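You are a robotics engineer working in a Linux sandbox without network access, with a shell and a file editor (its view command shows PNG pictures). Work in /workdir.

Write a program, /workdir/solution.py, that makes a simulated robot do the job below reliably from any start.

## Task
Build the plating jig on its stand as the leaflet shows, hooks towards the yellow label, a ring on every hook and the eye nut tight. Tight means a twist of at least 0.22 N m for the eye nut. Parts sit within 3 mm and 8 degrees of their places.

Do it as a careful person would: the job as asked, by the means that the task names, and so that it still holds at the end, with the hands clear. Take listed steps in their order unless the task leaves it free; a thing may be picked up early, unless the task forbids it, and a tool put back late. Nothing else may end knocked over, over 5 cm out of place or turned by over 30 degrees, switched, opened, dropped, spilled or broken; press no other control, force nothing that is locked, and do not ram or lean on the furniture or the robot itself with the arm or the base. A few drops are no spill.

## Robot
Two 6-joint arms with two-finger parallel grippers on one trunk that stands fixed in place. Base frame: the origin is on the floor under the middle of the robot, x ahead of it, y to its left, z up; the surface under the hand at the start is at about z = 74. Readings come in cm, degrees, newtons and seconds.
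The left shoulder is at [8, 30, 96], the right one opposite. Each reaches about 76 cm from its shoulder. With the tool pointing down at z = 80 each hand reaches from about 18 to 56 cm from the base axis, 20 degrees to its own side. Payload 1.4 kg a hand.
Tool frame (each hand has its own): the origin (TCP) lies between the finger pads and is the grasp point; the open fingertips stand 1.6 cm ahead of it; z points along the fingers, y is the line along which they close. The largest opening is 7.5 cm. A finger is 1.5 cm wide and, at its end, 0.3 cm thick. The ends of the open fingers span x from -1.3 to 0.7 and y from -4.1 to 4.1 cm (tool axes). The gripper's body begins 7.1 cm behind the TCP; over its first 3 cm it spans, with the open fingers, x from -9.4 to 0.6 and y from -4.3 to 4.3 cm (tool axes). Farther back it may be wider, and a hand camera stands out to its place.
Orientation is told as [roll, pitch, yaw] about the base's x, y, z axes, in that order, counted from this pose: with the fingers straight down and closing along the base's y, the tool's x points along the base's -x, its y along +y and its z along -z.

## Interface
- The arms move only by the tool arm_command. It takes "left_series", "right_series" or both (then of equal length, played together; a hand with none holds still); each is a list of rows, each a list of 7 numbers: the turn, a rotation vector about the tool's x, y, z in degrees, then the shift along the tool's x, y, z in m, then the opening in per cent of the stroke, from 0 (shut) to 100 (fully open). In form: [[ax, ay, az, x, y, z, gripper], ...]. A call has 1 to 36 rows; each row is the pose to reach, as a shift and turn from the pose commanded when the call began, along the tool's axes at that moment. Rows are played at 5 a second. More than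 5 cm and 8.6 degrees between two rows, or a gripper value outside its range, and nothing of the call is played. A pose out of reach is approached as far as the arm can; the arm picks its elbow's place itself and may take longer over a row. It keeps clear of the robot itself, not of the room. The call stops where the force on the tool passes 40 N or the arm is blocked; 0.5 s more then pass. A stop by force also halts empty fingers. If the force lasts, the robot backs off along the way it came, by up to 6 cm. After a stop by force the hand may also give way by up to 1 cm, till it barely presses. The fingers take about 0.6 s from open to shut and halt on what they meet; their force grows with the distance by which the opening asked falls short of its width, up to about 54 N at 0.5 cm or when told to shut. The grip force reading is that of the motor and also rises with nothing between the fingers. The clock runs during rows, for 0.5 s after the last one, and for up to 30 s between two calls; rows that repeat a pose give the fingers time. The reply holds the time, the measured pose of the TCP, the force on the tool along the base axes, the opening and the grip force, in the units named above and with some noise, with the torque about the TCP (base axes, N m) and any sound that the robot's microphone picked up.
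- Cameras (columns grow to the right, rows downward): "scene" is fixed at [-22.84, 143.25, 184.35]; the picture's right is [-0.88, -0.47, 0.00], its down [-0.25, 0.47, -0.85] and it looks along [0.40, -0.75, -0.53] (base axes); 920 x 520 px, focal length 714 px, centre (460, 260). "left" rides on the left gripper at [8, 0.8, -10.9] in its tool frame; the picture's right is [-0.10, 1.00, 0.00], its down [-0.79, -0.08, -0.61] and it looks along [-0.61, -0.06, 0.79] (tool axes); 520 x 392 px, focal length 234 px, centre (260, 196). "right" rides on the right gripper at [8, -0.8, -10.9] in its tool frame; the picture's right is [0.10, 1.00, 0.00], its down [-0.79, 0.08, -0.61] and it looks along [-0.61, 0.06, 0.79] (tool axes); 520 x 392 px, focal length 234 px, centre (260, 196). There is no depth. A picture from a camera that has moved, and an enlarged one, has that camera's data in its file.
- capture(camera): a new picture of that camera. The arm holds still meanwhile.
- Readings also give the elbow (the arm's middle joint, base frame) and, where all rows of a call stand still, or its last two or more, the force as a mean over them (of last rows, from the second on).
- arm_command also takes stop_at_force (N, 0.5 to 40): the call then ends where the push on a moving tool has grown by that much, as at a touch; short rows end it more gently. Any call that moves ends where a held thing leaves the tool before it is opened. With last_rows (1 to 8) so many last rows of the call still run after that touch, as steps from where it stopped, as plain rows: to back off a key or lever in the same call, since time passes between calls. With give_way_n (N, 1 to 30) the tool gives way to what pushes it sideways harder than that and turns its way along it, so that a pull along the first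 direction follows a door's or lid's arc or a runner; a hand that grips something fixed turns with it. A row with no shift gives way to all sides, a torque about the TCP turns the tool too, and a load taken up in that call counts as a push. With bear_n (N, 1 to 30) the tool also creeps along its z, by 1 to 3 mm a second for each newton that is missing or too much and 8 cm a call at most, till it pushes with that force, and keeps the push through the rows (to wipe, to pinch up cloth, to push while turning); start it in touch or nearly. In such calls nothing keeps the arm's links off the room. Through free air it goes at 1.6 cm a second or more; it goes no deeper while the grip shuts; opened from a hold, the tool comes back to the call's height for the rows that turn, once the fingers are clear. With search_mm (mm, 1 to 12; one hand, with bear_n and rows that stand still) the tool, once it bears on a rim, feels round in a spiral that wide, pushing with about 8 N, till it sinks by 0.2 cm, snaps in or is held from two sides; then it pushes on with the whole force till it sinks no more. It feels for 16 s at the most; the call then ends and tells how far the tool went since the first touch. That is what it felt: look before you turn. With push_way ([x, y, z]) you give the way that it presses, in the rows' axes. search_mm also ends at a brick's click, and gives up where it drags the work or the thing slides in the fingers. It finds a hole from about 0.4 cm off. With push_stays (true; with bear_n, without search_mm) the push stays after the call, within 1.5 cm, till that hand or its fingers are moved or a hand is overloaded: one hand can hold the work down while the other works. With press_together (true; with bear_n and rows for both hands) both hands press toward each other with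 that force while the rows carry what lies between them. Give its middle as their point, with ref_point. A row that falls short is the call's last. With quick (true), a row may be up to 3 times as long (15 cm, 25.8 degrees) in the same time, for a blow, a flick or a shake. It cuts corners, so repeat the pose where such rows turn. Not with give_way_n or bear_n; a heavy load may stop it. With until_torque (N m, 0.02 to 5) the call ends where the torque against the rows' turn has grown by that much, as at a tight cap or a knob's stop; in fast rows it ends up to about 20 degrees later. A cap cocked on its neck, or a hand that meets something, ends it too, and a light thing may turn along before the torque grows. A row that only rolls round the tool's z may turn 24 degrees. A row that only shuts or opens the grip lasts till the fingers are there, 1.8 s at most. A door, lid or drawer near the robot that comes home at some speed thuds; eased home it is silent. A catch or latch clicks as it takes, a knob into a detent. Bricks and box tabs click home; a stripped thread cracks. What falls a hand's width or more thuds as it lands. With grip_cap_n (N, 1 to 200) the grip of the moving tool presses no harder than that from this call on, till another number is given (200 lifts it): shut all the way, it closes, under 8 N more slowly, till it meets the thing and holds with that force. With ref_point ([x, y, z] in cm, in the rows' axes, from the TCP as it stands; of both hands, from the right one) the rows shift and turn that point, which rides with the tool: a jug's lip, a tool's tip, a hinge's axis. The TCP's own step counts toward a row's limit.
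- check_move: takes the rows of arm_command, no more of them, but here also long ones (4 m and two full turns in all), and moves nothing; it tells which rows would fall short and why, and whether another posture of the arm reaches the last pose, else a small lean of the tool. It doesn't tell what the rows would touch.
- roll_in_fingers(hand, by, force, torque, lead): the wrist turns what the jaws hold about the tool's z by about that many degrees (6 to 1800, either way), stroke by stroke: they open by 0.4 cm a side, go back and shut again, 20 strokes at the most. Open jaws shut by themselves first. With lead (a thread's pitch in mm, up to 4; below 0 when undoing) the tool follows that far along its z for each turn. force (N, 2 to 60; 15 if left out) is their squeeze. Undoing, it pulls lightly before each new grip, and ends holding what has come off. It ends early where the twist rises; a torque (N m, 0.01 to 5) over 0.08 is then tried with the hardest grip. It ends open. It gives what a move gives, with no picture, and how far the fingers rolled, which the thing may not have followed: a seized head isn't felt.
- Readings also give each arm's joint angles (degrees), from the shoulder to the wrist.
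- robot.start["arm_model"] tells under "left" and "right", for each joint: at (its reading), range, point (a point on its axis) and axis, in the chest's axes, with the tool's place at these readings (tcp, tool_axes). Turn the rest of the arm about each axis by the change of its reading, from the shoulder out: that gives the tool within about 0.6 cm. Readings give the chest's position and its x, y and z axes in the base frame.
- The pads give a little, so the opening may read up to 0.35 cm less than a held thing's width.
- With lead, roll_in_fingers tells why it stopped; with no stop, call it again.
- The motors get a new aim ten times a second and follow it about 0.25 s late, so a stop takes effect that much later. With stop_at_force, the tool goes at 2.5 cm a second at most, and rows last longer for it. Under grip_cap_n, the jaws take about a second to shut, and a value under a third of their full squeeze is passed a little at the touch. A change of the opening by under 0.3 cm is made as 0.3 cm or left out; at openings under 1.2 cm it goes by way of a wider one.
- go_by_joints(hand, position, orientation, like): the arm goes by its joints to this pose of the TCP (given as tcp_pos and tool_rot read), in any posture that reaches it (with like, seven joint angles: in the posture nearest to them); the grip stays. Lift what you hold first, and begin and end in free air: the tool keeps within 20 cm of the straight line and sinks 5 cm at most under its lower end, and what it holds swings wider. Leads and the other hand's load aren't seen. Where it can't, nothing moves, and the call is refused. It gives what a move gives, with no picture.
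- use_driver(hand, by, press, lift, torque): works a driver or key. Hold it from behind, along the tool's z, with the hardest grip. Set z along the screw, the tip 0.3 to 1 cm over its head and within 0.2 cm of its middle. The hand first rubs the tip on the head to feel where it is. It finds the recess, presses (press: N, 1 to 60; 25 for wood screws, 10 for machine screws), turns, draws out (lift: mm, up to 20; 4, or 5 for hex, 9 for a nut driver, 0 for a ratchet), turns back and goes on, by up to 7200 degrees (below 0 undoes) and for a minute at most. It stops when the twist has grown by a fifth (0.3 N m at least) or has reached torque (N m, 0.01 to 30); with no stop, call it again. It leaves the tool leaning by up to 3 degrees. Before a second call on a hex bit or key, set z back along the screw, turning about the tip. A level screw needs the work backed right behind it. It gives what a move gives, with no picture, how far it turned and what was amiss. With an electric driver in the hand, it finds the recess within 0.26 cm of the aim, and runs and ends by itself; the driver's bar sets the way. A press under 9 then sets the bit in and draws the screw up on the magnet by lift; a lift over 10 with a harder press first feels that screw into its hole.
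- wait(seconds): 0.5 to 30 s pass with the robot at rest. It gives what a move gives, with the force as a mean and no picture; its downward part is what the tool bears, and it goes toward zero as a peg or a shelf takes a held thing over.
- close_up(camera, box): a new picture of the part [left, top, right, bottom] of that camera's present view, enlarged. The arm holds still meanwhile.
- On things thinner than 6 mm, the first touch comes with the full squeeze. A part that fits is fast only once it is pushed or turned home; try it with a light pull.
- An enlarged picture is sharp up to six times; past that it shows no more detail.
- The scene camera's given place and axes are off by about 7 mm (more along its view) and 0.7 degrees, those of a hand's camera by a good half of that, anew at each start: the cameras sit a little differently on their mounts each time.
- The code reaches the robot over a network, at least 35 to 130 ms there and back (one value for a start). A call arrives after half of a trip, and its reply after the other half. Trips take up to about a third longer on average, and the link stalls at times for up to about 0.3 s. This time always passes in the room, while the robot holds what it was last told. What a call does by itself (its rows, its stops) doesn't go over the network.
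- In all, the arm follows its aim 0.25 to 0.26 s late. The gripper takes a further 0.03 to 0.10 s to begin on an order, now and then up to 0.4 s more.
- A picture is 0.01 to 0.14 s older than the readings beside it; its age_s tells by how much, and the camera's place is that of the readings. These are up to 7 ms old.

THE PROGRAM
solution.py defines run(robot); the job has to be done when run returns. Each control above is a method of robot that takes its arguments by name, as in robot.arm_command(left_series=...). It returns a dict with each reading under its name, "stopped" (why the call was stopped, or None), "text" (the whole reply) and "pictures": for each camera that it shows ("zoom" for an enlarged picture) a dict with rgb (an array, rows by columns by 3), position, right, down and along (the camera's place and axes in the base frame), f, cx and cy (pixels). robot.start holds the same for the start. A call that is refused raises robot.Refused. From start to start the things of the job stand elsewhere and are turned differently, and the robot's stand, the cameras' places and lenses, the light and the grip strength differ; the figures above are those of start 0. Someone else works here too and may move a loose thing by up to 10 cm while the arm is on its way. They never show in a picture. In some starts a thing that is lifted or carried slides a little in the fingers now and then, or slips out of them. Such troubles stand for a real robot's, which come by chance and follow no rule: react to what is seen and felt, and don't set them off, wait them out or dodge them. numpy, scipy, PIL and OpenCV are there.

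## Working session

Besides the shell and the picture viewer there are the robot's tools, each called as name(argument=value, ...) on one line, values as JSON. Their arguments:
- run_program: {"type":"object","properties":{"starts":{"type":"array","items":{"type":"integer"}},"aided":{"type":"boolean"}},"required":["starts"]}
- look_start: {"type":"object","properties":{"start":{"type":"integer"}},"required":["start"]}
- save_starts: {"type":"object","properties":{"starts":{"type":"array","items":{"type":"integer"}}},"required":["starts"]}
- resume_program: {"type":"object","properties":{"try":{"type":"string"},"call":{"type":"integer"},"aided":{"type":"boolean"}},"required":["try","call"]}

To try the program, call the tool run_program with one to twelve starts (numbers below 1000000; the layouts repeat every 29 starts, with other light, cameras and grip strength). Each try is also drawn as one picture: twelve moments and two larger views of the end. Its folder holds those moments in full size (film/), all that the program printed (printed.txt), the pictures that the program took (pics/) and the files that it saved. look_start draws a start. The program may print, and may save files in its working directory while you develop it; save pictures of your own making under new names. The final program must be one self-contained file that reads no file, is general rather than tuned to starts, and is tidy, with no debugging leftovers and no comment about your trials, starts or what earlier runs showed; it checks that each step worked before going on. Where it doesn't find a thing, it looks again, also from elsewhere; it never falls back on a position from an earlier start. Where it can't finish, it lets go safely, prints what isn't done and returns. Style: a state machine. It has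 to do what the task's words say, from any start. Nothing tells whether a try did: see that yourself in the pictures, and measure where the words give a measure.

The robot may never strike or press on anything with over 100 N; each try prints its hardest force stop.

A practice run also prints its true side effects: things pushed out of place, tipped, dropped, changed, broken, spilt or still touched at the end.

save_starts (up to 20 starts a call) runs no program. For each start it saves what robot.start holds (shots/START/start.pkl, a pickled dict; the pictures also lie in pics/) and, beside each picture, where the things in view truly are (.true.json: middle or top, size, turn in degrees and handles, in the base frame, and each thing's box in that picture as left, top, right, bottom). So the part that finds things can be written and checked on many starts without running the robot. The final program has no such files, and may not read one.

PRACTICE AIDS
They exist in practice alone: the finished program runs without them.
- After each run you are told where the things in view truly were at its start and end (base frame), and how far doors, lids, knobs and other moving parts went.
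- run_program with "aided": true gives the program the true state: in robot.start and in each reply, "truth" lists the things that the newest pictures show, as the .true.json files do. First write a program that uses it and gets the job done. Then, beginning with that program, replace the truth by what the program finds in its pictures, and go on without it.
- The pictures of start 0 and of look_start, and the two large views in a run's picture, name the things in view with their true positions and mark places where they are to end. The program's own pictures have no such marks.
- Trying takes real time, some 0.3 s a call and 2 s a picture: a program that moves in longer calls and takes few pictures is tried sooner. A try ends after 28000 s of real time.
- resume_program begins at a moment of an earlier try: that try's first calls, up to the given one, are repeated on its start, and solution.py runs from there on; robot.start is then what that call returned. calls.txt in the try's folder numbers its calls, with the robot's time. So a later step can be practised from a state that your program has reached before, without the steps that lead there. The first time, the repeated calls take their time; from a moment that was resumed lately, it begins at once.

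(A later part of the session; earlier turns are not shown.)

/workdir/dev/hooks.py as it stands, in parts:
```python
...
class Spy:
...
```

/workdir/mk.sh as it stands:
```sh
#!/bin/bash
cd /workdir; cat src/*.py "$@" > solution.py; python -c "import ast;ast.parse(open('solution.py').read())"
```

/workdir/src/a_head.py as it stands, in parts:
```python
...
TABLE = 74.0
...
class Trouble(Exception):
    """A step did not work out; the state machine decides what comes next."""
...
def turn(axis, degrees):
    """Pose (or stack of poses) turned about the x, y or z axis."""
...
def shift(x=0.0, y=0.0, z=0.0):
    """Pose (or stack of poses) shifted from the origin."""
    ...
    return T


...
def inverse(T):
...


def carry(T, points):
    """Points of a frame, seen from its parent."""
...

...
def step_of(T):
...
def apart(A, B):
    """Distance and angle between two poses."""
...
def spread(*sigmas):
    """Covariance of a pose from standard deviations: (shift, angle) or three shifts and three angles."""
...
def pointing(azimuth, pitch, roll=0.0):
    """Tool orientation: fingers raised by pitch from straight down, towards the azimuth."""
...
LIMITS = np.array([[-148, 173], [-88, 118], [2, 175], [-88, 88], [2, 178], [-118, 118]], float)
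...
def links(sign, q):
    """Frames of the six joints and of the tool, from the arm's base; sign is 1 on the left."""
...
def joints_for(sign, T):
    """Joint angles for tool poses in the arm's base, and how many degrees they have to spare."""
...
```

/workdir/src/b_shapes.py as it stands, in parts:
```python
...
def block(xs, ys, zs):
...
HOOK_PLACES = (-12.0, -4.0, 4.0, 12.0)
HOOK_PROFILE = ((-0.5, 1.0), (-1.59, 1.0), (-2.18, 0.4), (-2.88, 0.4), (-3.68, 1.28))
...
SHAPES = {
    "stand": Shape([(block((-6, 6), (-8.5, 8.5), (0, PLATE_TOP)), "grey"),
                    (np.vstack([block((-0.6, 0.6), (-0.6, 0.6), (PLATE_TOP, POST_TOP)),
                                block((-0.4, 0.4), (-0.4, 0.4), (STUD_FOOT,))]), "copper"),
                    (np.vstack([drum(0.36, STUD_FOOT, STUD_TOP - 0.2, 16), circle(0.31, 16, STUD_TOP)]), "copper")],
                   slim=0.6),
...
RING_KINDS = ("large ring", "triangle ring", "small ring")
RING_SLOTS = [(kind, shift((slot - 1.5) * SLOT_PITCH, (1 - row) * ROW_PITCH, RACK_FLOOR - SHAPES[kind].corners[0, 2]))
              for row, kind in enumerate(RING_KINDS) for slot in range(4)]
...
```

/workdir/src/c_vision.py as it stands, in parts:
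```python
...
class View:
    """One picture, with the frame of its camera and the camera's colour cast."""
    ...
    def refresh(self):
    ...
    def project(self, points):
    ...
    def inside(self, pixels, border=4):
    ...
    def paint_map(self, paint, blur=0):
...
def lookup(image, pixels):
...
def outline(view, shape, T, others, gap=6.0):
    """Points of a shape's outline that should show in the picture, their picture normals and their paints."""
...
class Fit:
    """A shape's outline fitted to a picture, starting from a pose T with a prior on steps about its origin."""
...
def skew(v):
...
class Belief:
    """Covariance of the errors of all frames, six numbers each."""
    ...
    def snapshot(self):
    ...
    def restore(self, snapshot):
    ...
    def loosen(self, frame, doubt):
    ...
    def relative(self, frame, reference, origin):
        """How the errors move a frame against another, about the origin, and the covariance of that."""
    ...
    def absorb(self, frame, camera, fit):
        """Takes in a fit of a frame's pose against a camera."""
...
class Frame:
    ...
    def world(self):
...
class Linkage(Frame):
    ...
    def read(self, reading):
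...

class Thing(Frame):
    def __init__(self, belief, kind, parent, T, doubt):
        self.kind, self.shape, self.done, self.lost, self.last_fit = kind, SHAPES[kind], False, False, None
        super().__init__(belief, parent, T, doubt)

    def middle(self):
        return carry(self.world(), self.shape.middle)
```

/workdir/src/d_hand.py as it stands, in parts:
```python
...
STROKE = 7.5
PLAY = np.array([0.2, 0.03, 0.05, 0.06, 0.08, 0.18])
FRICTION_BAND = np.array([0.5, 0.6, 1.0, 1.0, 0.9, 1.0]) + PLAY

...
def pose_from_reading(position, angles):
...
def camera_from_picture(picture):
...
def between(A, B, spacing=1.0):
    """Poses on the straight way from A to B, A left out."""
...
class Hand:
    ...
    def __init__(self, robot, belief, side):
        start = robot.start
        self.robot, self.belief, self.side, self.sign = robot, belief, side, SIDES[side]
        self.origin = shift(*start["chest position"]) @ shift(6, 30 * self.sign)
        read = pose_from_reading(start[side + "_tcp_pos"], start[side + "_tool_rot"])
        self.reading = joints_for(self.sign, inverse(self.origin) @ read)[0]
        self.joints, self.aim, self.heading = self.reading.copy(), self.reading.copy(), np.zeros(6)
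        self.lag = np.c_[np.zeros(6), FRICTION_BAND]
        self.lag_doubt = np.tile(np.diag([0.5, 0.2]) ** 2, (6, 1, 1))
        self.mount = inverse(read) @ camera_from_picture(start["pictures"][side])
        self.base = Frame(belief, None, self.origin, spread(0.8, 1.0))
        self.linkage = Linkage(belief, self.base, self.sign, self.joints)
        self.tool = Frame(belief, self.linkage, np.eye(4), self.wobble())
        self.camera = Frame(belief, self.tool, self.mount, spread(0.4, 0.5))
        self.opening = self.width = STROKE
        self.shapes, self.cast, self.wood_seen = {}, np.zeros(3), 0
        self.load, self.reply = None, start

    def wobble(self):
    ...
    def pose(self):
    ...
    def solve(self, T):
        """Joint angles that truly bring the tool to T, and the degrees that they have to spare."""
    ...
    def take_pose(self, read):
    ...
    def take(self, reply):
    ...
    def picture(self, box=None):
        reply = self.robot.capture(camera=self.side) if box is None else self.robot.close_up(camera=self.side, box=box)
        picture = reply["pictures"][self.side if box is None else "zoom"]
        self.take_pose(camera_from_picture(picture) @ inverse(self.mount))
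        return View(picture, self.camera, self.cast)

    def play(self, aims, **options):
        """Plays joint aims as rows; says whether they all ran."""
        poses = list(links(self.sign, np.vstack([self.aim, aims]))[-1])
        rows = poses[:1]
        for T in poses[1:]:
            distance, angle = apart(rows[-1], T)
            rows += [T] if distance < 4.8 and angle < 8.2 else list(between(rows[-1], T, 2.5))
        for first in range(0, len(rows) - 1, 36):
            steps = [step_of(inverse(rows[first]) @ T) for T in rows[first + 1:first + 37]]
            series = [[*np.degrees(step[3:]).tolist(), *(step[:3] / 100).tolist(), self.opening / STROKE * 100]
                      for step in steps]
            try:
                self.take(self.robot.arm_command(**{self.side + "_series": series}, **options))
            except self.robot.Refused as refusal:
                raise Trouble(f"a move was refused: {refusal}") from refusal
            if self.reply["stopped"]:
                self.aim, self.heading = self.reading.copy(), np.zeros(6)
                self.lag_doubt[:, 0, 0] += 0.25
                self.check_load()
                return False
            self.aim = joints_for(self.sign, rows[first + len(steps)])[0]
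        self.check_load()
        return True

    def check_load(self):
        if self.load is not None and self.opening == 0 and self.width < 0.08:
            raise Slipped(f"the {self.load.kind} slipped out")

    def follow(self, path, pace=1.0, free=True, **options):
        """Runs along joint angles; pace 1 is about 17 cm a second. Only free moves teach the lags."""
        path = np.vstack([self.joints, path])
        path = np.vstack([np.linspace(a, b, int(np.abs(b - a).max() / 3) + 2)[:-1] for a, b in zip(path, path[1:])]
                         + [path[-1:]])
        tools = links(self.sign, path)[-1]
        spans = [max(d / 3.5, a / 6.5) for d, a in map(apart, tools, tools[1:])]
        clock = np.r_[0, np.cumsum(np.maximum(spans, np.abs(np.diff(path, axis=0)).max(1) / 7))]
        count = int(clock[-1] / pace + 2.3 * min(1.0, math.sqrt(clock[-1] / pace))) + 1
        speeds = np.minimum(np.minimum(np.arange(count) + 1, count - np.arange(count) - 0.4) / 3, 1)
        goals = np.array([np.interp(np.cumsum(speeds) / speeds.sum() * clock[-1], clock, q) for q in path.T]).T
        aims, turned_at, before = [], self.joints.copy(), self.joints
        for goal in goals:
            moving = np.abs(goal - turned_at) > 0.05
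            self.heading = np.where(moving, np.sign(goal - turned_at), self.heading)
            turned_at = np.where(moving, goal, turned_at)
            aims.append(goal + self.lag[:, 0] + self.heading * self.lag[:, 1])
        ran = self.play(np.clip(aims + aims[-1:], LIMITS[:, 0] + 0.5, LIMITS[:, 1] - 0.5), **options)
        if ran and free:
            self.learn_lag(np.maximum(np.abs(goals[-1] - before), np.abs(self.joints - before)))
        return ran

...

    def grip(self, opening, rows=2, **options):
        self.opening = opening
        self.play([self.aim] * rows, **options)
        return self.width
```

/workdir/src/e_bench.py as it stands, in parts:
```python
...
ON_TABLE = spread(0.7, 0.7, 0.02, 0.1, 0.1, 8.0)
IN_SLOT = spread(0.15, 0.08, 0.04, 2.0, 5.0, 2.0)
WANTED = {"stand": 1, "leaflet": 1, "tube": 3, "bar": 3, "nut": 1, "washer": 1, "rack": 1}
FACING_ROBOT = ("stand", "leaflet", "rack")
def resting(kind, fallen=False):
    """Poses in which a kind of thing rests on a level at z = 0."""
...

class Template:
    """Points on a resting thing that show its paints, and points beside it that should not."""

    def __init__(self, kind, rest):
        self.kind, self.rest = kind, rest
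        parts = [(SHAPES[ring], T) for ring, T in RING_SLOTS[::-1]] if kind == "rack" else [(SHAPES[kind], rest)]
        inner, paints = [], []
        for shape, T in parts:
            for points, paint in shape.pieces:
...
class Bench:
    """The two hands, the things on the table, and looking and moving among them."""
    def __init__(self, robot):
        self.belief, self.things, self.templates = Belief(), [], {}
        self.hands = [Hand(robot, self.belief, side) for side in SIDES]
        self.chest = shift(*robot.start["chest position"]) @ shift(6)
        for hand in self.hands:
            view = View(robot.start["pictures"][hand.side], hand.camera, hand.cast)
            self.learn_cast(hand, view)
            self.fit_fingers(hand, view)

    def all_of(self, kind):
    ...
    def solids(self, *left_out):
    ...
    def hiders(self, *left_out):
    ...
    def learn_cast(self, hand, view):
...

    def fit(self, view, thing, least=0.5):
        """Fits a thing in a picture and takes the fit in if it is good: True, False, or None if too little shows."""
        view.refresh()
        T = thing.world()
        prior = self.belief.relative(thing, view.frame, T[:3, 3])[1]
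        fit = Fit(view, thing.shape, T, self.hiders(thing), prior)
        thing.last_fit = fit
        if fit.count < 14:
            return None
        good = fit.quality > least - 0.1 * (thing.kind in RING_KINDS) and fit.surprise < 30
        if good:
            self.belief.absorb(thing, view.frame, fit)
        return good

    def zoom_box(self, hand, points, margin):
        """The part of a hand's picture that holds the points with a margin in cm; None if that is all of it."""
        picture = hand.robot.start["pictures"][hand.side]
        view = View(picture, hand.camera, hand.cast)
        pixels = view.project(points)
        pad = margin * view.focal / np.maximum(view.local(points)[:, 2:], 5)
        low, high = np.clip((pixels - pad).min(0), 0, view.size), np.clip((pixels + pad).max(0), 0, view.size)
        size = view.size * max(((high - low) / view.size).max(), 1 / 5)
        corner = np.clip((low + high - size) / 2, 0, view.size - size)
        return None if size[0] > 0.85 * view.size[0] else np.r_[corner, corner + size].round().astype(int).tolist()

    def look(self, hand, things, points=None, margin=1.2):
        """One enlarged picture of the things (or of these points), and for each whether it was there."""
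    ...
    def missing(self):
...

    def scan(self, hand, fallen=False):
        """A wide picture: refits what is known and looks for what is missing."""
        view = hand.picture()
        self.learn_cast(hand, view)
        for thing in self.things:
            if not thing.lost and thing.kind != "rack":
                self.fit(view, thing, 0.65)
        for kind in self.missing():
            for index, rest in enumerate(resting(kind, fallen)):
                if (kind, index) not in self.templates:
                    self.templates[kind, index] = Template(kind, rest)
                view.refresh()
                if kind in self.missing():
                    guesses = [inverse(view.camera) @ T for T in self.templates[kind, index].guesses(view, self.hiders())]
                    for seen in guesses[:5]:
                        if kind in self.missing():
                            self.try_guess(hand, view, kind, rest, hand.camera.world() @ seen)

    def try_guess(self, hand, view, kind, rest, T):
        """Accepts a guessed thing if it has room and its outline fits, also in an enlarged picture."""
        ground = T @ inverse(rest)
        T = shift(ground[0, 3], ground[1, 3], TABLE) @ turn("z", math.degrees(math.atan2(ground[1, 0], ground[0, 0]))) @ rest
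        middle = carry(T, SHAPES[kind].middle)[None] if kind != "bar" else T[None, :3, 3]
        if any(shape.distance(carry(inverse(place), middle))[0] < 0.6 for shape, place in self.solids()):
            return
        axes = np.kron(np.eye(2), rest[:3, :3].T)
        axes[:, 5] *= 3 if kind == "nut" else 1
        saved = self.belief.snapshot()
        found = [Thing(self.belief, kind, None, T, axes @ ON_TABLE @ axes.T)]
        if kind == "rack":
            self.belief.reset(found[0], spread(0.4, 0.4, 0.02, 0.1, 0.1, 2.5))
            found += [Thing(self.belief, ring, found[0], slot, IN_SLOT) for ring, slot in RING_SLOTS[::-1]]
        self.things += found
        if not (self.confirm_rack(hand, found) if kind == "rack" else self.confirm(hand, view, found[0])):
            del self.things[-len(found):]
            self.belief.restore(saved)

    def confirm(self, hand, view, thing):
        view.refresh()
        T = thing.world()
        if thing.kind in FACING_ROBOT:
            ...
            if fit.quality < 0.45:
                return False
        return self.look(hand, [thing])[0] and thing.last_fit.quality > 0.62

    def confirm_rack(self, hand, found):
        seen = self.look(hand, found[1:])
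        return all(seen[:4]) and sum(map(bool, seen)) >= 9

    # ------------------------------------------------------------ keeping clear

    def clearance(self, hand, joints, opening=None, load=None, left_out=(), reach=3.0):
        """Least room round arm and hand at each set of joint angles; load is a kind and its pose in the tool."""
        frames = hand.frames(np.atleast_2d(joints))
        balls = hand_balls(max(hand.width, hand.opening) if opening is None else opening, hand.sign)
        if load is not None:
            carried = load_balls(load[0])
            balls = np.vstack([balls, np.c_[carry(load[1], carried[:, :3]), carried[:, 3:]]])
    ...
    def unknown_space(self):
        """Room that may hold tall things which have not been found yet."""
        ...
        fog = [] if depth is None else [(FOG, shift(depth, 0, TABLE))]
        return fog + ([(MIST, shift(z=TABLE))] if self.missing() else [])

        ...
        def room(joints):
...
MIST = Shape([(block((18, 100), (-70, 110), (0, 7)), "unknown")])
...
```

View /workdir/v/j.png

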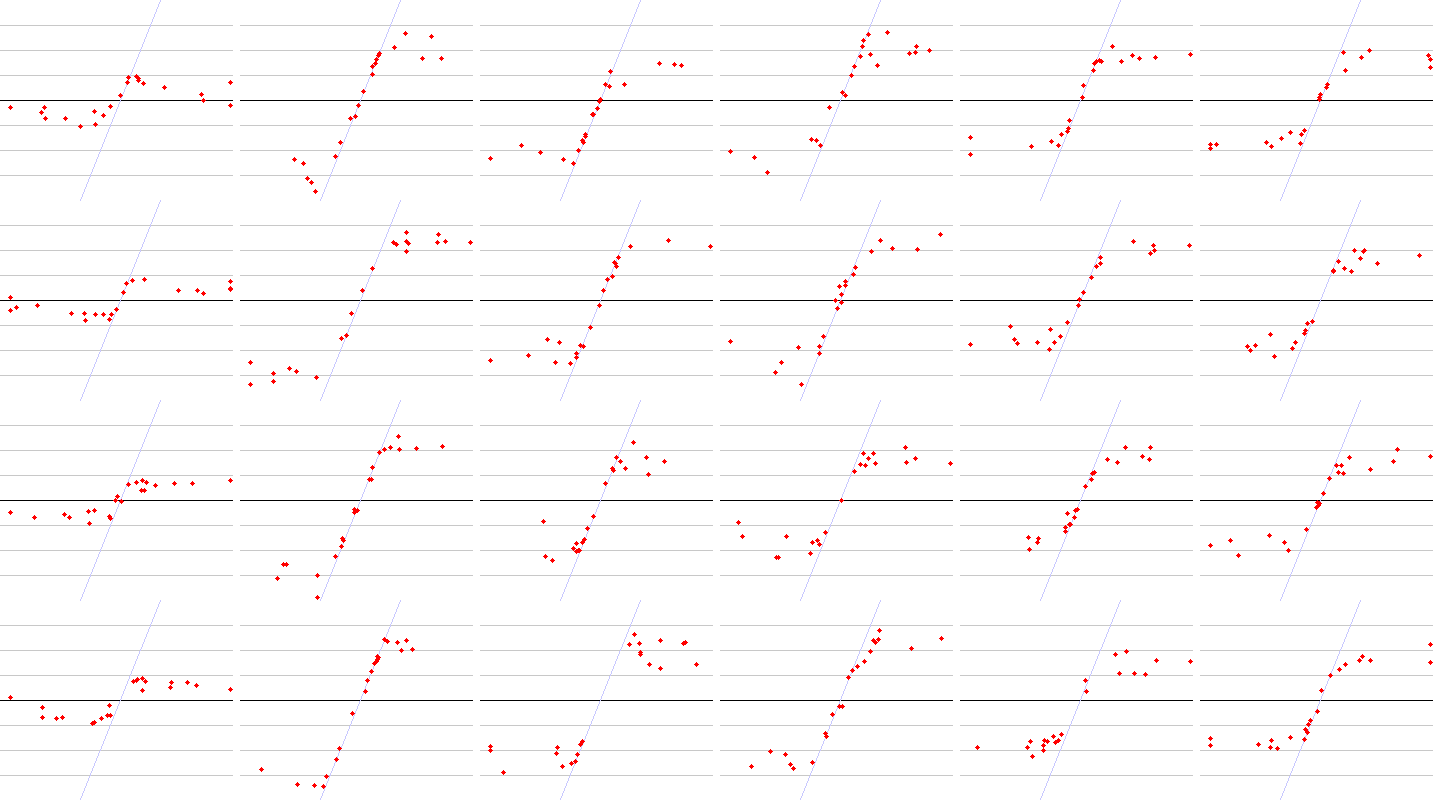

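```bash
cd /workdir && python - <<'E'
import re
s=open('src/d_hand.py').read()
s=s.replace("FRICTION_BAND = np.array([0.5, 0.6, 1.0, 1.0, 0.9, 1.0]) + PLAY","FRICTION_BAND = np.array([0.32, 1.15, 1.0, 1.05, 0.85, 0.9]) + PLAY\nRUN_UP = np.array([0.5, 0.7, 0.8, 0.8, 0.7, 0.8])")
s=s.replace("np.diag([0.5, 0.2]) ** 2","np.diag([0.25, 0.2]) ** 2")
s=s.replace("""        self.mount = inverse(read) @ camera_from_picture(start["pictures"][side])
""","""        camera = camera_from_picture(start["pictures"][side])
        self.mount = pose((inverse(read) @ camera)[:3, :3], (8.01, 0.784 * self.sign, -10.93))
        self.picture_shift = shift(*(read @ self.mount - camera)[:3, 3])
""")
s=s.replace("self.take_pose(camera_from_picture(picture) @ inverse(self.mount))","self.take_pose(self.picture_shift @ camera_from_picture(picture) @ inverse(self.mount))")
i=s.index("    def follow(");j=s.index("    def grip(")
s=s[:i]+'''    def schedule(self, path, pace):
        """Joint goals, one a row, that start and end gently; pace 1 is about 17 cm a second."""
        path = np.vstack([np.linspace(a, b, int(np.abs(b - a).max() / 3) + 2)[:-1] for a, b in zip(path, path[1:])]
                         + [path[-1:]])
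        tools = links(self.sign, path)[-1]
        spans = [max(d / 3.5, a / 6.5) for d, a in map(apart, tools, tools[1:])]
        clock = np.r_[0, np.cumsum(np.maximum(spans, np.abs(np.diff(path, axis=0)).max(1) / 7))]
        count = int(clock[-1] / pace + 2.3 * min(1.0, math.sqrt(clock[-1] / pace))) + 1
        speeds = np.minimum(np.minimum(np.arange(count) + 1, count - np.arange(count) - 0.4) / 3, 1)
        return np.array([np.interp(np.cumsum(speeds) / speeds.sum() * clock[-1], clock, q) for q in path.T]).T

    def steer(self, goals, free=True, **options):
        """Plays joint goals, each led by its joint's lag. Only free moves teach the lags."""
        aims, turned_at, before = [], self.joints.copy(), self.joints
        for goal in goals:
            moving = np.abs(goal - turned_at) > 0.1
            self.heading = np.where(moving, np.sign(goal - turned_at), self.heading)
            turned_at = np.where(moving, goal, turned_at)
            aims.append(goal + self.lag[:, 0] + self.heading * self.lag[:, 1])
        ran = self.play(np.clip(aims + aims[-1:], LIMITS[:, 0] + 0.5, LIMITS[:, 1] - 0.5), **options)
        if ran and free:
            self.learn_lag(np.abs(self.joints - before), np.abs(goals[-1] - goals[max(len(goals) - 5, 0)]))
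        return ran

    def learn_lag(self, travel, last_stretch):
        self.lag_doubt[:, 0, 0] += (0.003 * np.linalg.norm(travel)) ** 2
        for k in np.flatnonzero((travel > RUN_UP) & (last_stretch > RUN_UP)):
            row = np.array([1, self.heading[k]])
            gain = self.lag_doubt[k] @ row / (row @ self.lag_doubt[k] @ row + 0.15 ** 2)
            self.lag[k] += gain * np.clip(self.aim[k] - self.joints[k] - row @ self.lag[k], -0.6, 0.6)
            self.lag_doubt[k] += np.diag([0, 0.02 ** 2]) - np.outer(gain, row @ self.lag_doubt[k])

    def follow(self, path, pace=1.0, free=True, **options):
        return self.steer(self.schedule(np.vstack([self.joints, path]), pace), free, **options)

    def trace(self, poses, pace=0.5, free=True, **options):
        path, spare = self.solve(np.asarray(poses))
        if spare.min() < -1.0:
            raise Trouble("a pose is out of reach")
        return self.follow(path, pace, free, **options)

    def line(self, T, pace=0.5, free=True, **options):
        return self.trace(between(self.pose(), T), pace, free, **options)

    def run_up(self, T, away, trim=0.0):
        """Backs off and comes to T with every joint sliding, which makes the lags repeat; returns what is left."""
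        goal = self.solve(T)[0]
        back = self.solve(shift(*away) @ T)[0] - goal
        back = np.where(np.abs(back) > RUN_UP, back, np.copysign(RUN_UP, back + 0.1))
        shares = np.array([0.7, 1, 1, 1, 0.7, 0.4, 0.15, 0, 0])
        self.steer(goal + trim + shares[:, None] * back, free=False)
        return goal - self.joints

'''+s[j:]
open('src/d_hand.py','w').write(s)
E
cat > dev/x4.py <<'E'
def run(robot):
    robot=Spy(robot);b=Bench(robot);h=b.hands[1];L=[]
    def raw(tag,rows,**k):
        h.take(robot.arm_command(right_series=rows,**k));print(tag,h.reply['right_tcp_pos'],h.reply['right_tool_rot'],h.reply['right_ft_force'],h.reading,h.reply['stopped'],h.reply['time'])
    err=lambda T:(h.pose()[:3,3]-T[:3,3])*10
    h.line(shift(0,0,12)@h.pose(),1)
    for T in (shift(55,-25,100)@pointing(10,55),shift(46,4,102)@pointing(0,58),shift(42,-22,86)@pointing(0,15,90)):
        h.line(T,1);print('far',err(T));trim=0
        for k in range(4):
            trim=trim+h.run_up(T,(0,0,1.2),trim);print(' ilc',err(T),trim)
        for d in ((0,0,-.7),(.2,0,-.7),(0,.2,-.7),(0,0,0)):
            h.run_up(shift(*d)@T,(0,0,1.2),trim);print(' shifted',d,err(shift(*d)@T))
        for z in(.3,.6,1.,2.):
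            h.line(shift(z=-z)@T,.1);print(' on',z,err(shift(z=-z)@T))
    h.line(shift(33,-15,92)@pointing(0,0),1);h.grip(0,4);h.line(shift(33,-15,78)@pointing(0,0),1)
    g=0;print(h.reply['right_tcp_pos'],(h.origin@links(-1,h.aim)[-1])[:3,3])
    raw('press',[[0,0,0,0,0,.005*k,g] for k in range(1,15)],stop_at_force=8);print([l for l in h.reply['text'].split('\n') if not l.startswith(('left','right_'))])
    raw('zero',[[0,0,0,0,0,0,g]]*2)
    raw('up',[[0,0,0,0,0,-.01*min(k,8),g] for k in range(1,11)])
    raw('down',[[0,0,0,0,0,.01*min(k,6),g] for k in range(1,9)])
    raw('bear',[[0,0,0,0,0,0,g]]*15,bear_n=5);print([l for l in h.reply['text'].split('\n') if not l.startswith(('left','right_'))])
    raw('zero',[[0,0,0,0,0,0,g]]*2)
    raw('up',[[0,0,0,0,0,-.01*min(k,8),g] for k in range(1,11)])
E
./mk.sh dev/hooks.py dev/x4.py
```

```text
(no output)
```

run_program(starts=[24])

```text
start 24: the program ran to its end; ended at 123 s after 50 calls; force stops 0; side effects: none; picture: runs/015_start24/film.png
truly, at the start (base frame, cm): spacer tube middle [34.6, 42.5, 77.0], turned -4.0 degrees; hook bar middle [43.9, 37.5, 74.8], turned -86.0 degrees; large ring middle [46.4, -13.7, 77.4], turned -90.0 degrees; large ring middle [50.2, -13.7, 77.4], turned -90.0 degrees; large ring middle [54.4, -13.7, 77.4], turned -90.0 degrees; large ring middle [59.0, -13.7, 77.4], turned -90.0 degrees; spacer tube middle [36.0, 26.8, 77.0], turned 144.0 degrees; hook bar middle [51.9, 35.1, 74.8], turned -89.0 degrees; triangle ring middle [46.2, -21.5, 77.1], turned -90.0 degrees; triangle ring middle [50.4, -21.5, 77.1], turned -90.0 degrees; triangle ring middle [54.6, -21.5, 77.1], turned -90.0 degrees; triangle ring middle [58.8, -21.5, 77.1], turned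 -90.0 degrees; spacer tube middle [44.2, 8.8, 77.0], turned -109.0 degrees; hook bar middle [77.5, 39.1, 74.8], turned -97.0 degrees; small ring middle [46.0, -29.3, 76.7], turned -90.0 degrees; small ring middle [50.2, -29.3, 76.7], turned -90.0 degrees
truly, at the end (base frame, cm): spacer tube middle [34.6, 42.5, 77.0], turned -4.0 degrees; hook bar middle [43.9, 37.5, 74.8], turned -86.0 degrees; large ring middle [46.4, -13.7, 77.4], turned -90.0 degrees; large ring middle [50.2, -13.7, 77.4], turned -90.0 degrees; large ring middle [54.4, -13.7, 77.4], turned -90.0 degrees; large ring middle [59.0, -13.7, 77.4], turned -90.0 degrees; spacer tube middle [36.0, 26.8, 77.0], turned 144.0 degrees; hook bar middle [51.9, 35.1, 74.8], turned -89.0 degrees; triangle ring middle [46.2, -21.5, 77.1], turned -90.0 degrees; triangle ring middle [50.4, -21.5, 77.1], turned -90.0 degrees; triangle ring middle [54.6, -21.5, 77.1], turned -90.0 degrees; triangle ring middle [58.8, -21.5, 77.1], turned -90.0 degrees; spacer tube middle [44.2, 8.8, 77.0], turned -109.0 degrees; hook bar middle [77.5, 39.1, 74.8], turned -97.0 degrees; small ring middle [46.0, -29.3, 76.7], turned -90.0 degrees; small ring middle [50.2, -29.3, 76.7], turned -90.0 degrees
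  4.05]
 shifted (0, 0.2, -0.7) [-0.84 -0.88  1.67]
 shifted (0, 0, 0) [-0.6   0.6  -0.29]
 on 0.3 [-0.52  1.02  2.15]
 on 0.6 [-0.61  0.96  2.  ]
 on 1.0 [-0.38  1.54  2.73]
 on 2.0 [-1.76 -0.12 -2.99]
far [-0.57  0.68 -3.15]
 ilc [-0.19 -0.97 -0.32] [ 0.11  0.06 -0.15  0.15 -0.08  0.25]
 ilc [-0.97 -0.89 -1.59] [ 0.23 -0.09 -0.29  0.2  -0.1   0.5 ]
 ilc [ 1.01 -0.38  1.11] [ 0.34  0.02 -0.23  0.31 -0.02  0.67]
 ilc [ 0.74 -0.28 -0.57] [ 0.43 -0.16 -0.16  0.42  0.06  0.5 ]
 shifted (0, 0, -0.7) [0.24 0.39 1.37]
 shifted (0.2, 0, -0.7) [0.07 1.2  1.24]
 shifted (0, 0.2, -0.7) [-0.16  0.43  0.83]
 shifted (0, 0, 0) [-1.03  2.21  0.32]
 on 0.3 [0.12 0.14 0.44]
 on 0.6 [ 0.12 -0.05  0.34]
 on 1.0 [ 0.43 -0.02  0.54]
 on 2.0 [ 0.14 -0.16  0.04]
[32.85, -14.65, 77.94] [ 32.15 -14.53  77.18]
[110s c44] STOPPED stopped in row 8 (right hand): the force on the tool changed by as much as was asked; the commanded pose now lies on the row's line, as far along as the tool got
press [32.72, -14.78, 75.61] [0.2, 0.2, 0.1] [-0.1, -0.3, 2.1] [ 25.96  34.81 114.65  30.64  89.73  25.86] stopped in row 8 (right hand): the force on the tool changed by as much as was asked; the commanded pose now lies on the row's line, as far along as the tool got 110.1
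['time: 110.1', "right joints allow a turn about the tool's z of: [90.0, -150.0]", 'chest position: [0.0, -0.01, 96.0]', 'chest axes: [[1.0, 0.0, 0.0], [0.0, 1.0, 0.0], [0.0, 0.0, 1.0]]', "stopped in row 8 (right hand): the force on the tool changed by as much as was asked; the commanded pose now lies on the row's line, as far along as the tool got"]
zero [32.72, -14.78, 75.61] [0.2, 0.2, 0.1] [0.2, -0.2, 1.2] [ 25.96  34.81 114.65  30.64  89.73  25.86] None 111.2
up [32.15, -15.12, 82.45] [-0.5, 1.7, 0.1] [1.2, 0.7, -2.8] [ 25.86  25.58 110.48  45.7   89.71  25.74] None 113.8
down [33.15, -14.58, 78.3] [0.6, -0.7, 0.1] [0.0, 0.0, 1.2] [ 25.96  30.76 113.27  35.08  89.77  25.86] None 116.1
bear [33.17, -14.54, 75.51] [0.7, -0.8, 0.1] [-0.5, -1.0, 9.6] [ 25.98  34.92 114.54  29.52  89.72  25.88] None 119.7
['time: 119.7', "right joints allow a turn about the tool's z of: [90.0, -150.0]", 'chest position: [-0.01, -0.01, 96.0]', 'chest axes: [[1.0, 0.0, 0.0001], [0.0, 1.0, 0.0], [-0.0001, 0.0, 1.0]]']
zero [33.17, -14.54, 75.51] [0.7, -0.7, 0.1] [0.3, -1.0, 9.3] [ 25.96  34.99 114.43  29.65  89.68  25.86] None 120.7
up [32.04, -15.13, 81.13] [-0.5, 1.6, 0.1] [-0.4, 0.2, -1.8] [ 25.94  26.91 111.98  42.77  89.75  25.83] None 123.4
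```

```bash
cd /workdir; head -28 runs/015_start24/printed.txt
```

```text
far [-0.09 -0.7  -4.27]
 ilc [ 0.56 -0.65  0.76] [ 0.09 -0.09  0.3  -0.23  0.04  0.02]
 ilc [-0.18 -0.84  0.75] [ 0.18  0.03  0.28 -0.27  0.02  0.04]
 ilc [ 0.   -0.84 -0.99] [ 0.27 -0.07  0.27 -0.3   0.01  0.07]
 ilc [ 0.42 -0.42  0.13] [ 0.33 -0.06  0.18 -0.07  0.04  0.1 ]
 shifted (0, 0, -0.7) [-0.57  0.28 -0.36]
 shifted (0.2, 0, -0.7) [-0.8   0.95  0.3 ]
 shifted (0, 0.2, -0.7) [0.01 0.41 0.15]
 shifted (0, 0, 0) [-0.36  2.71 -0.44]
 on 0.3 [0.76 1.18 0.34]
 on 0.6 [1.31 0.95 2.43]
 on 1.0 [0.17 0.32 2.13]
 on 2.0 [0.26 0.12 0.72]
far [-0.2   0.36  0.48]
 ilc [ 1.59 -1.14 -3.03] [ 0.1  -0.71  0.6  -0.57 -0.41  0.08]
 ilc [ 0.59  0.47 -3.18] [ 0.15 -1.    0.43 -0.29 -0.29 -0.02]
 ilc [ 0.02 -0.21 -1.04] [ 0.21 -1.23  0.74 -0.76 -0.17 -0.12]
 ilc [-0.1   0.34  0.95] [ 0.16 -0.93  0.26 -0.11 -0.24 -0.1 ]
 shifted (0, 0, -0.7) [-0.85 -0.45  2.53]
 shifted (0.2, 0, -0.7) [-2.05  1.4   4.05]
 shifted (0, 0.2, -0.7) [-0.84 -0.88  1.67]
 shifted (0, 0, 0) [-0.6   0.6  -0.29]
 on 0.3 [-0.52  1.02  2.15]
 on 0.6 [-0.61  0.96  2.  ]
 on 1.0 [-0.38  1.54  2.73]
 on 2.0 [-1.76 -0.12 -2.99]
far [-0.57  0.68 -3.15]
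 ilc [-0.19 -0.97 -0.32] [ 0.11  0.06 -0.15  0.15 -0.08  0.25]
```

```bash
cd /workdir && python - <<'E'
import pickle,numpy as np
from scipy.spatial.distance import pdist
l=pickle.load(open('dev/lay.pkl','rb'))
print([round(pdist(np.array(v['spacer tube'])[:,:2]).min(),1) if len(v.get('spacer tube',[]))>1 else None for v in l.values()])
print([round(pdist(np.array(v['hook bar'])[:,:2]).min(),1) if len(v.get('hook bar',[]))>1 else None for v in l.values()])
E
grep -n "" runs/012_start24/printed.txt | cut -c1-170 | head -70
```

```text
[np.float64(25.0), np.float64(12.1), np.float64(22.7), np.float64(15.1), np.float64(15.5), np.float64(7.6), np.float64(9.9), np.float64(23.0), np.float64(16.4), np.float64(14.7), np.float64(12.8), np.float64(23.4), np.float64(7.7), np.float64(42.9), np.float64(17.1), np.float64(6.4), np.float64(7.3), np.float64(10.0), np.float64(8.7), np.float64(7.5), np.float64(5.5), np.float64(19.0), np.float64(20.1), np.float64(9.8), np.float64(15.8), np.float64(24.8), np.float64(6.9), np.float64(12.6), np.float64(22.0)]
[np.float64(16.2), np.float64(13.7), np.float64(10.9), np.float64(13.7), np.float64(14.9), np.float64(12.6), np.float64(10.3), np.float64(9.8), np.float64(21.2), np.float64(17.4), np.float64(11.6), np.float64(12.8), np.float64(13.0), np.float64(10.6), np.float64(14.1), np.float64(19.3), np.float64(11.2), np.float64(12.7), np.float64(17.7), np.float64(17.6), np.float64(25.5), np.float64(10.2), np.float64(11.2), np.float64(13.3), np.float64(8.4), np.float64(18.3), np.float64(19.6), np.float64(11.1), np.float64(17.6)]
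1:[14s c7]   p2 tube ok q0.97 n98 s5 [ 0.04  0.16  0.27  0.39  0.33 -1.36]
2:[14s c8]   p3 bar ok q0.89 n211 s0 [-0.23  0.19  0.03  0.02 -0.01  0.99]
3:[14s c9]   p4 nut NO q0.21 n97 s1 [-0.21 -0.81  0.01 -0.03 -0.05 -4.97]
4:[14s c10]   p5 nut ok q0.77 n105 s0 [ 0.04 -0.18 -0.03 -0.02 -0.04  4.68]
5:[14s c11]   p6 washer ok q1.00 n33 s1 [-0.09  0.77 -0.    0.02  0.02  0.82]
6:[14s c12] scan 7 58 12 ['tube', 'bar'] 0.9674722
7:[23s c16]   p9 tube NO q0.04 n69 s1 [-0.54  0.48  0.   -0.01 -0.01  0.09]
8:[23s c17]   p10 tube NO q0.06 n67 s0 [ 0.12 -0.41  0.   -0.01 -0.01  1.23]
9:[23s c18]   p11 tube NO q0.03 n64 s0 [ 0.29 -0.33 -0.   -0.    0.   -0.01]
10:[23s c19]   p12 bar ok q0.91 n88 s24 [ 0.49  3.31 -0.24 -0.47  0.03 -0.27]
11:[23s c19] scan 12 40 -15 ['tube', 'bar'] 1.48079612
12:[32s c23]   p14 tube ok q0.96 n103 s3 [-0.85  0.25  0.07  0.18  0.05  2.53]
13:[32s c24]   p15 tube ok q0.98 n53 s11 [ 1.63 -1.78  0.02  0.03  0.06 -1.44]
14:[32s c24] scan 15 36 15 ['bar'] 1.9292961599999998
15:[40s c28]   p17 bar ok q0.85 n143 s1 [-0.07 -0.45 -0.03 -0.09  0.    0.19]
16:[40s c28] scan 17 56 -18 [] 2.30746694
17:[46s c31] scan 18 36 48 [] 2.49545205
18:[49s c33] scan 19 62 48 [] 2.67845085
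19:[49s c33] stand [57.59  8.72 74.01  0.05  0.26 -1.55]
20:[49s c33] leaflet [ 73.89 -12.01  74.02   0.02  -0.09   0.53]
21:[49s c33] tube [ 42.35   9.45  77.02   0.04   0.02 -33.19]
22:[49s c33] bar [ 77.78  38.79  74.     0.     0.02 171.32]
23:[49s c33] nut [43.13 -0.54 73.97 -0.02  0.01 84.46]
24:[49s c33] washer [  70.4    17.81   74.25   -0.      0.   -156.27]
25:[49s c33] rack [ 49.96 -21.31  74.    -0.02   0.02  -1.78]
26:[49s c33] bar [ 51.94  35.58  73.98   0.02  -0.12 179.57]
27:[49s c33] tube [  34.58   27.77   77.01   -0.      0.06 -157.27]
28:[49s c33] tube [42.38  9.5  77.    0.01  0.02 -9.85]
29:[49s c33] bar [44.01 38.34 74.   -0.01  0.    2.01]
30:[49s c33] left [ 0.48 -0.28 -0.3  -0.27  0.03  2.18] [ 4.25 31.51 95.7   0.07 -0.82 -0.21] lag [-0.15  0.28  0.02 -0.21  0.04 -0.03  0.66  0.54  1.14  1.07  0.67  0.9 
31:[49s c33] right [-0.39 -0.44  0.46  0.53 -0.05 -0.33] [  3.53 -29.12  96.49   0.03  -0.2   -0.18] lag [-0.11  0.4  -0.21  0.03 -0.   -0.24  0.58  0.68  1.22  0.97  0.8
32:[56s c38] (0, 0, 0) [0.15 0.23 0.24 0.24 0.09 0.29] [np.True_] [-0.27 -0.67 -0.75 -0.19  0.53 -0.7 ]
33:[60s c42] (0, 0.2, 0) [0.67 0.82 0.41 0.26 0.45 0.54] [np.True_] [-0.07 -0.05 -0.14 -0.03  0.17 -0.07]
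34:[64s c46] (0, -0.1, 0) [0.18 0.31 0.19 0.25 0.1  0.14] [np.True_] [-0.05 -0.06 -0.08 -0.03  0.03 -0.08]
35:[68s c50] (0.2, -0.1, 0) [0.09 0.12 0.09 0.11 0.09 0.12] [np.True_] [ 0.01  0.02  0.04 -0.06 -0.07  0.04]
36:[71s c54] (0, 0, 0) [0.18 0.21 0.18 0.21 0.18 0.22] [np.True_] [-0.05 -0.02 -0.09 -0.    0.08 -0.04]
37:[75s c58] (0, 0, -0.3) [0.34 0.39 0.25 0.32 0.13 0.22] [np.True_] [-0.07 -0.05 -0.16 -0.05  0.15 -0.13]
38:[79s c62] (0, 0, -1) [0.1  0.3  0.08 0.32 0.18 0.17] [np.True_] [-0.07 -0.01 -0.1   0.01  0.08 -0.04]
39:[83s c66] (0, 0.1, -1) [0.11 0.15 0.13 0.08 0.12 0.09] [np.True_] [-0.05 -0.05 -0.02 -0.07 -0.04 -0.05]
40:[87s c70] (0, 0, 0) [0.39 0.18 0.2  0.14 0.15 0.13] [np.True_] [-0.02 -0.08  0.01 -0.16 -0.02  0.02]
41:[91s c74] (-0.1, 0, 0.1) [0.56 0.75 0.37 0.87 0.67 0.71] [np.True_] [-0.05 -0.03  0.02 -0.06  0.    0.03]
42:[95s c78] (0, 0, -2) [0.49 0.43 0.17 0.3  0.09 0.28] [np.True_] [-0.04 -0.02 -0.16  0.07  0.16 -0.05]
43:[100s c82] (0, 0, 0) [0.25 0.21 0.41 0.09 0.13 0.14] [np.True_] [-0.02 -0.03 -0.03 -0.12  0.02  0.01]
44:[100s c82] [[-0.01 -0.2  -0.29  0.15  0.11 -0.05]
45: [ 0.55  1.26  1.1   1.05  0.75  0.92]]
```

```bash
cd /workdir && python - <<'E'
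s=open('src/c_vision.py').read()
i=s.index("class Thing(Frame):")
s=s[:i]+'''class Thing(Frame):
    """A frame with a shape. Its slack tells how far it may have moved on its parent since it was last seen."""

    def __init__(self, belief, kind, parent, T, doubt):
        self.kind, self.shape, self.last_fit = kind, SHAPES[kind], None
        super().__init__(belief, parent, T, doubt)

    def put(self, parent, T, doubt, slack=None):
        super().put(parent, T, doubt)
        self.slack, self.lost = doubt if slack is None else slack, False

    def stir(self, share):
        self.belief.loosen(self, self.slack * share ** 2)

    def middle(self):
        return carry(self.world(), self.shape.middle)


def in_own_axes(doubt, T):
    """A covariance of steps in a parent's frame, as one of steps of the thing at T."""
    back = T[:3, :3].T
    adjoint = np.block([[back, -back @ skew(T[:3, 3])], [np.zeros((3, 3)), back]])
    return adjoint @ doubt @ adjoint.T
'''
open('src/c_vision.py','w').write(s)

s=open('src/d_hand.py').read()
i=s.index("    def play(");j=s.index("    def check_load(")
s=s[:i]+'''    def order(self, control, **arguments):
        try:
            self.take(getattr(self.robot, control)(**arguments))
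        except self.robot.Refused as refusal:
            raise Trouble(f"a move was refused: {refusal}") from refusal

    def play(self, aims, **options):
        """Plays joint aims as rows; says whether they all ran."""
        poses = list(links(self.sign, np.vstack([self.aim, aims]))[-1])
        rows = poses[:1]
        for T in poses[1:]:
            distance, angle = apart(rows[-1], T)
            rows += [T] if distance < 4.8 and angle < 8.2 else list(between(rows[-1], T, 2.5))
        for first in range(0, len(rows) - 1, 36):
            steps = [step_of(inverse(rows[first]) @ T) for T in rows[first + 1:first + 37]]
            series = [[*np.degrees(step[3:]).tolist(), *(step[:3] / 100).tolist(), self.opening / STROKE * 100]
                      for step in steps]
            self.order("arm_command", **{self.side + "_series": series}, **options)
            self.aim = joints_for(self.sign, rows[first + len(steps)])[0]
            if self.reply["stopped"] or "out of reach" in self.reply["text"]:
                self.adrift = True
                if self.reply["stopped"] or np.abs(self.aim - self.reading).max() > 3:
                    self.aim, self.heading = self.reading.copy(), np.zeros(6)
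                    self.check_load()
                    return False
        self.check_load()
        return True

    def anchor(self):
        """After a stop the commanded pose is known only roughly; this sets it to the present pose."""
        if self.adrift:
            position, angles = (self.reply[self.side + name] for name in ("_tcp_pos", "_tool_rot"))
            self.order("go_by_joints", hand=self.side, position=position, orientation=angles,
                       like=self.reply[self.side + "_joint angles"])
            self.aim = joints_for(self.sign, inverse(self.origin) @ pose_from_reading(position, angles))[0]
            self.adrift, self.heading = False, np.zeros(6)

'''+s[j:]
i=s.index("    def run_up(");j=s.index("    def grip(")
s=s[:i]+'''    def miss(self, T):
        return self.pose()[:3, 3] - T[:3, 3]

    def settle(self, T, away, tolerances):
        """While T is missed, backs off and comes again with every joint sliding, so that the lags repeat."""
        for attempt in range(3):
            if np.linalg.norm(self.miss(T) / tolerances) < 1 + 0.25 * attempt:
                return
            goal = self.solve(T)[0]
            back = self.solve(shift(*away) @ T)[0] - goal
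            back = np.where(np.abs(back) > RUN_UP, back, np.copysign(RUN_UP, back + 0.1))
            self.steer(goal + np.array([0.7, 1, 1, 1, 0.7, 0.4, 0.15, 0, 0])[:, None] * back, free=False)
            self.lag[:, 0] += 0.7 * np.clip(goal - self.joints, -0.4, 0.4)
            self.lag_doubt[:, 0, 0] += 0.05 ** 2

'''+s[j:]
s=s.replace("        self.load, self.reply = None, start\n","        self.load, self.reply, self.adrift, self.first_picture = None, start, False, start[\"pictures\"][side]\n")
open('src/d_hand.py','w').write(s)

s=open('src/e_bench.py').read()
s=s.replace("""            view = View(robot.start["pictures"][hand.side], hand.camera, hand.cast)""","""            view = View(hand.first_picture, hand.camera, hand.cast)""")
s=s.replace("""        picture = hand.robot.start["pictures"][hand.side]
        view = View(picture, hand.camera, hand.cast)
""","""        view = View(hand.first_picture, hand.camera, hand.cast)
""")
s=s.replace("""        self.belief, self.things, self.templates = Belief(), [], {}
""","""        self.belief, self.things, self.templates, self.surveyed = Belief(), [], {}, False
""")
i=s.index("    def fit(self");j=s.index("    def zoom_box(")
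s=s[:i]+'''    def fit(self, view, thing, least=0.5, fewest=14):
        """Fits a thing in a picture, with its slack if need be, and takes a good fit in.

        Returns whether the fit was good, or None if too little of the thing shows.
        """
        view.refresh()
        T, others, saved = thing.world(), self.hiders(thing), self.belief.covariance.copy()
        for share in (0, 1):
            thing.stir(share)
            fit = Fit(view, thing.shape, T, others, self.belief.relative(thing, view.frame, T[:3, 3])[1])
            thing.last_fit = fit
            if fit.count >= fewest and fit.quality > least - 0.1 * (thing.kind in RING_KINDS) and fit.surprise < 20:
                self.belief.absorb(thing, view.frame, fit)
                return True
        self.belief.covariance = saved
        return False if fit.count >= fewest else None

'''+s[j:]
i=s.index("    def scan(");j=s.index("    # ------------------------------------------------------------ keeping clear")
s=s[:i]+'''    def scan(self, hand, fallen=False):
        """A wide picture: refits what is known and looks for what is missing."""
        view = hand.picture()
        self.learn_cast(hand, view)
        for thing in self.all_of("stand") + self.all_of("bar") + self.all_of("tube"):
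            thing.stir(0.15)
            self.fit(view, thing, 0.7, 40)
        for kind in self.missing():
            for index, rest in enumerate(resting(kind, fallen)):
                if (kind, index) not in self.templates:
                    self.templates[kind, index] = Template(kind, rest)
                view.refresh()
                guesses = self.templates[kind, index].guesses(view, self.hiders()) if kind in self.missing() else []
                for seen in [inverse(view.camera) @ T for T in guesses[:5]]:
                    if kind in self.missing():
                        self.try_guess(hand, view, kind, rest, hand.camera.world() @ seen)

    def try_guess(self, hand, view, kind, rest, T):
        """Accepts a guessed thing if its outline fits, also in an enlarged picture, and if it has room."""
        ground = T @ inverse(rest)
        T = shift(*ground[:2, 3], TABLE) @ turn("z", heading_of(ground)) @ rest
        if self.crowded(kind, T):
            return
        doubt = in_own_axes(ON_TABLE * (np.diag([1, 1, 1, 1, 1, 9]) if kind == "nut" else 1), rest)
        saved, known = self.belief.snapshot(), list(self.things)
        twins = [thing for thing in self.all_of(kind) if thing.parent is None and apart(thing.world(), T)[0] < 4]
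        if twins:
            thing = twins[0]
            thing.put(None, T, doubt)
        else:
            thing = Thing(self.belief, kind, None, T, RACK_PLACE if kind == "rack" else doubt)
            self.things.append(thing)
        found = self.confirm_rack(hand, thing) if kind == "rack" else self.confirm(hand, view, thing)
        if not found or self.crowded(kind, thing.world(), thing):
            self.things = known
            self.belief.restore(saved)
        elif kind in FACING_ROBOT:
            thing.slack = FIXED

    def crowded(self, kind, T, *left_out):
        middle = T[None, :3, 3] + [0, 0, 0.3]
        return any(shape.distance(carry(inverse(place), middle))[0] < (-0.2 if kind in RING_KINDS else 0.5)
                   for shape, place in self.solids(*left_out, *self.all_of("rack") * (kind == "rack")))

    def confirm(self, hand, view, thing):
        view.refresh()
        T = thing.world()
        if thing.kind in FACING_ROBOT:
            return self.fit(view, thing, 0.65, 60)
        shown, whole = (len(outline(view, thing.shape, T, others, 2.0)[0]) for others in (self.hiders(thing), []))
        if shown < 0.7 * whole or view.inside(view.project(carry(T, thing.shape.corners)), 0).mean() < 0.8:
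            return False
        fit = Fit(view, thing.shape, T, self.hiders(thing), self.belief.relative(thing, view.frame, T[:3, 3])[1])
        if fit.quality < 0.45 and whole > 100:
            return False
        view = hand.picture(self.zoom_box(hand, carry(T, thing.shape.corners), 1.2))
        if thing.kind == "bar" and fit.quality > 0.45:
            lead = hook_evidence(view, fit.pose) - hook_evidence(view, fit.pose @ turn("z", 180))
            if abs(lead) < 0.15:
                return False
            thing.put(None, T @ turn("z", 180 * (lead < 0)), thing.slack)
        return self.fit(view, thing, 0.62)

    def confirm_rack(self, hand, rack):
        rings = [Thing(self.belief, kind, rack, slot, IN_SLOT) for kind, slot in RING_SLOTS[::-1]]
        self.things += rings
        seen = self.look(hand, rings)
        return all(seen[:4]) and sum(map(bool, seen)) >= 9

'''+s[j:]
s=s.replace("""WANTED = {""","""RACK_PLACE = spread(0.4, 0.4, 0.02, 0.1, 0.1, 2.5)
FIXED = spread(0.4, 0.4, 0.1, 0.3, 0.3, 0.7)
WANTED = {""")
s=s.replace('''class Template:''','''def heading_of(T):
    """Azimuth of a pose's x axis."""
    return math.degrees(math.atan2(T[1, 0], T[0, 0]))


def hook_evidence(view, T):
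    """How clearly bare metal shows where the hooks of a bar at T would be, and not beside them."""
    points = np.array([[(x, place + aside, z) for place in HOOK_PLACES for x, z in HOOK_PROFILE[1:4]]
                       for aside in (0, -1.0, 1.0)])
    metal = lookup(view.paint_map("steel", 1), view.project(carry(T, points)))
    return np.mean(metal[0] - metal[1:].mean(0))


class Template:''')
s=s.replace("""        return fog + ([(MIST, shift(z=TABLE))] if self.missing() else [])""","""        return [] if self.surveyed else fog + [(MIST, shift(z=TABLE))]""")
open('src/e_bench.py','w').write(s)
E
grep -n "def crowded" -A5 src/e_bench.py
```

```text
226:    def crowded(self, kind, T, *left_out):
227-        middle = T[None, :3, 3] + [0, 0, 0.3]
228-        return any(shape.distance(carry(inverse(place), middle))[0] < (-0.2 if kind in RING_KINDS else 0.5)
229-                   for shape, place in self.solids(*left_out, *self.all_of("rack") * (kind == "rack")))
230-
231-    def confirm(self, hand, view, thing):
```

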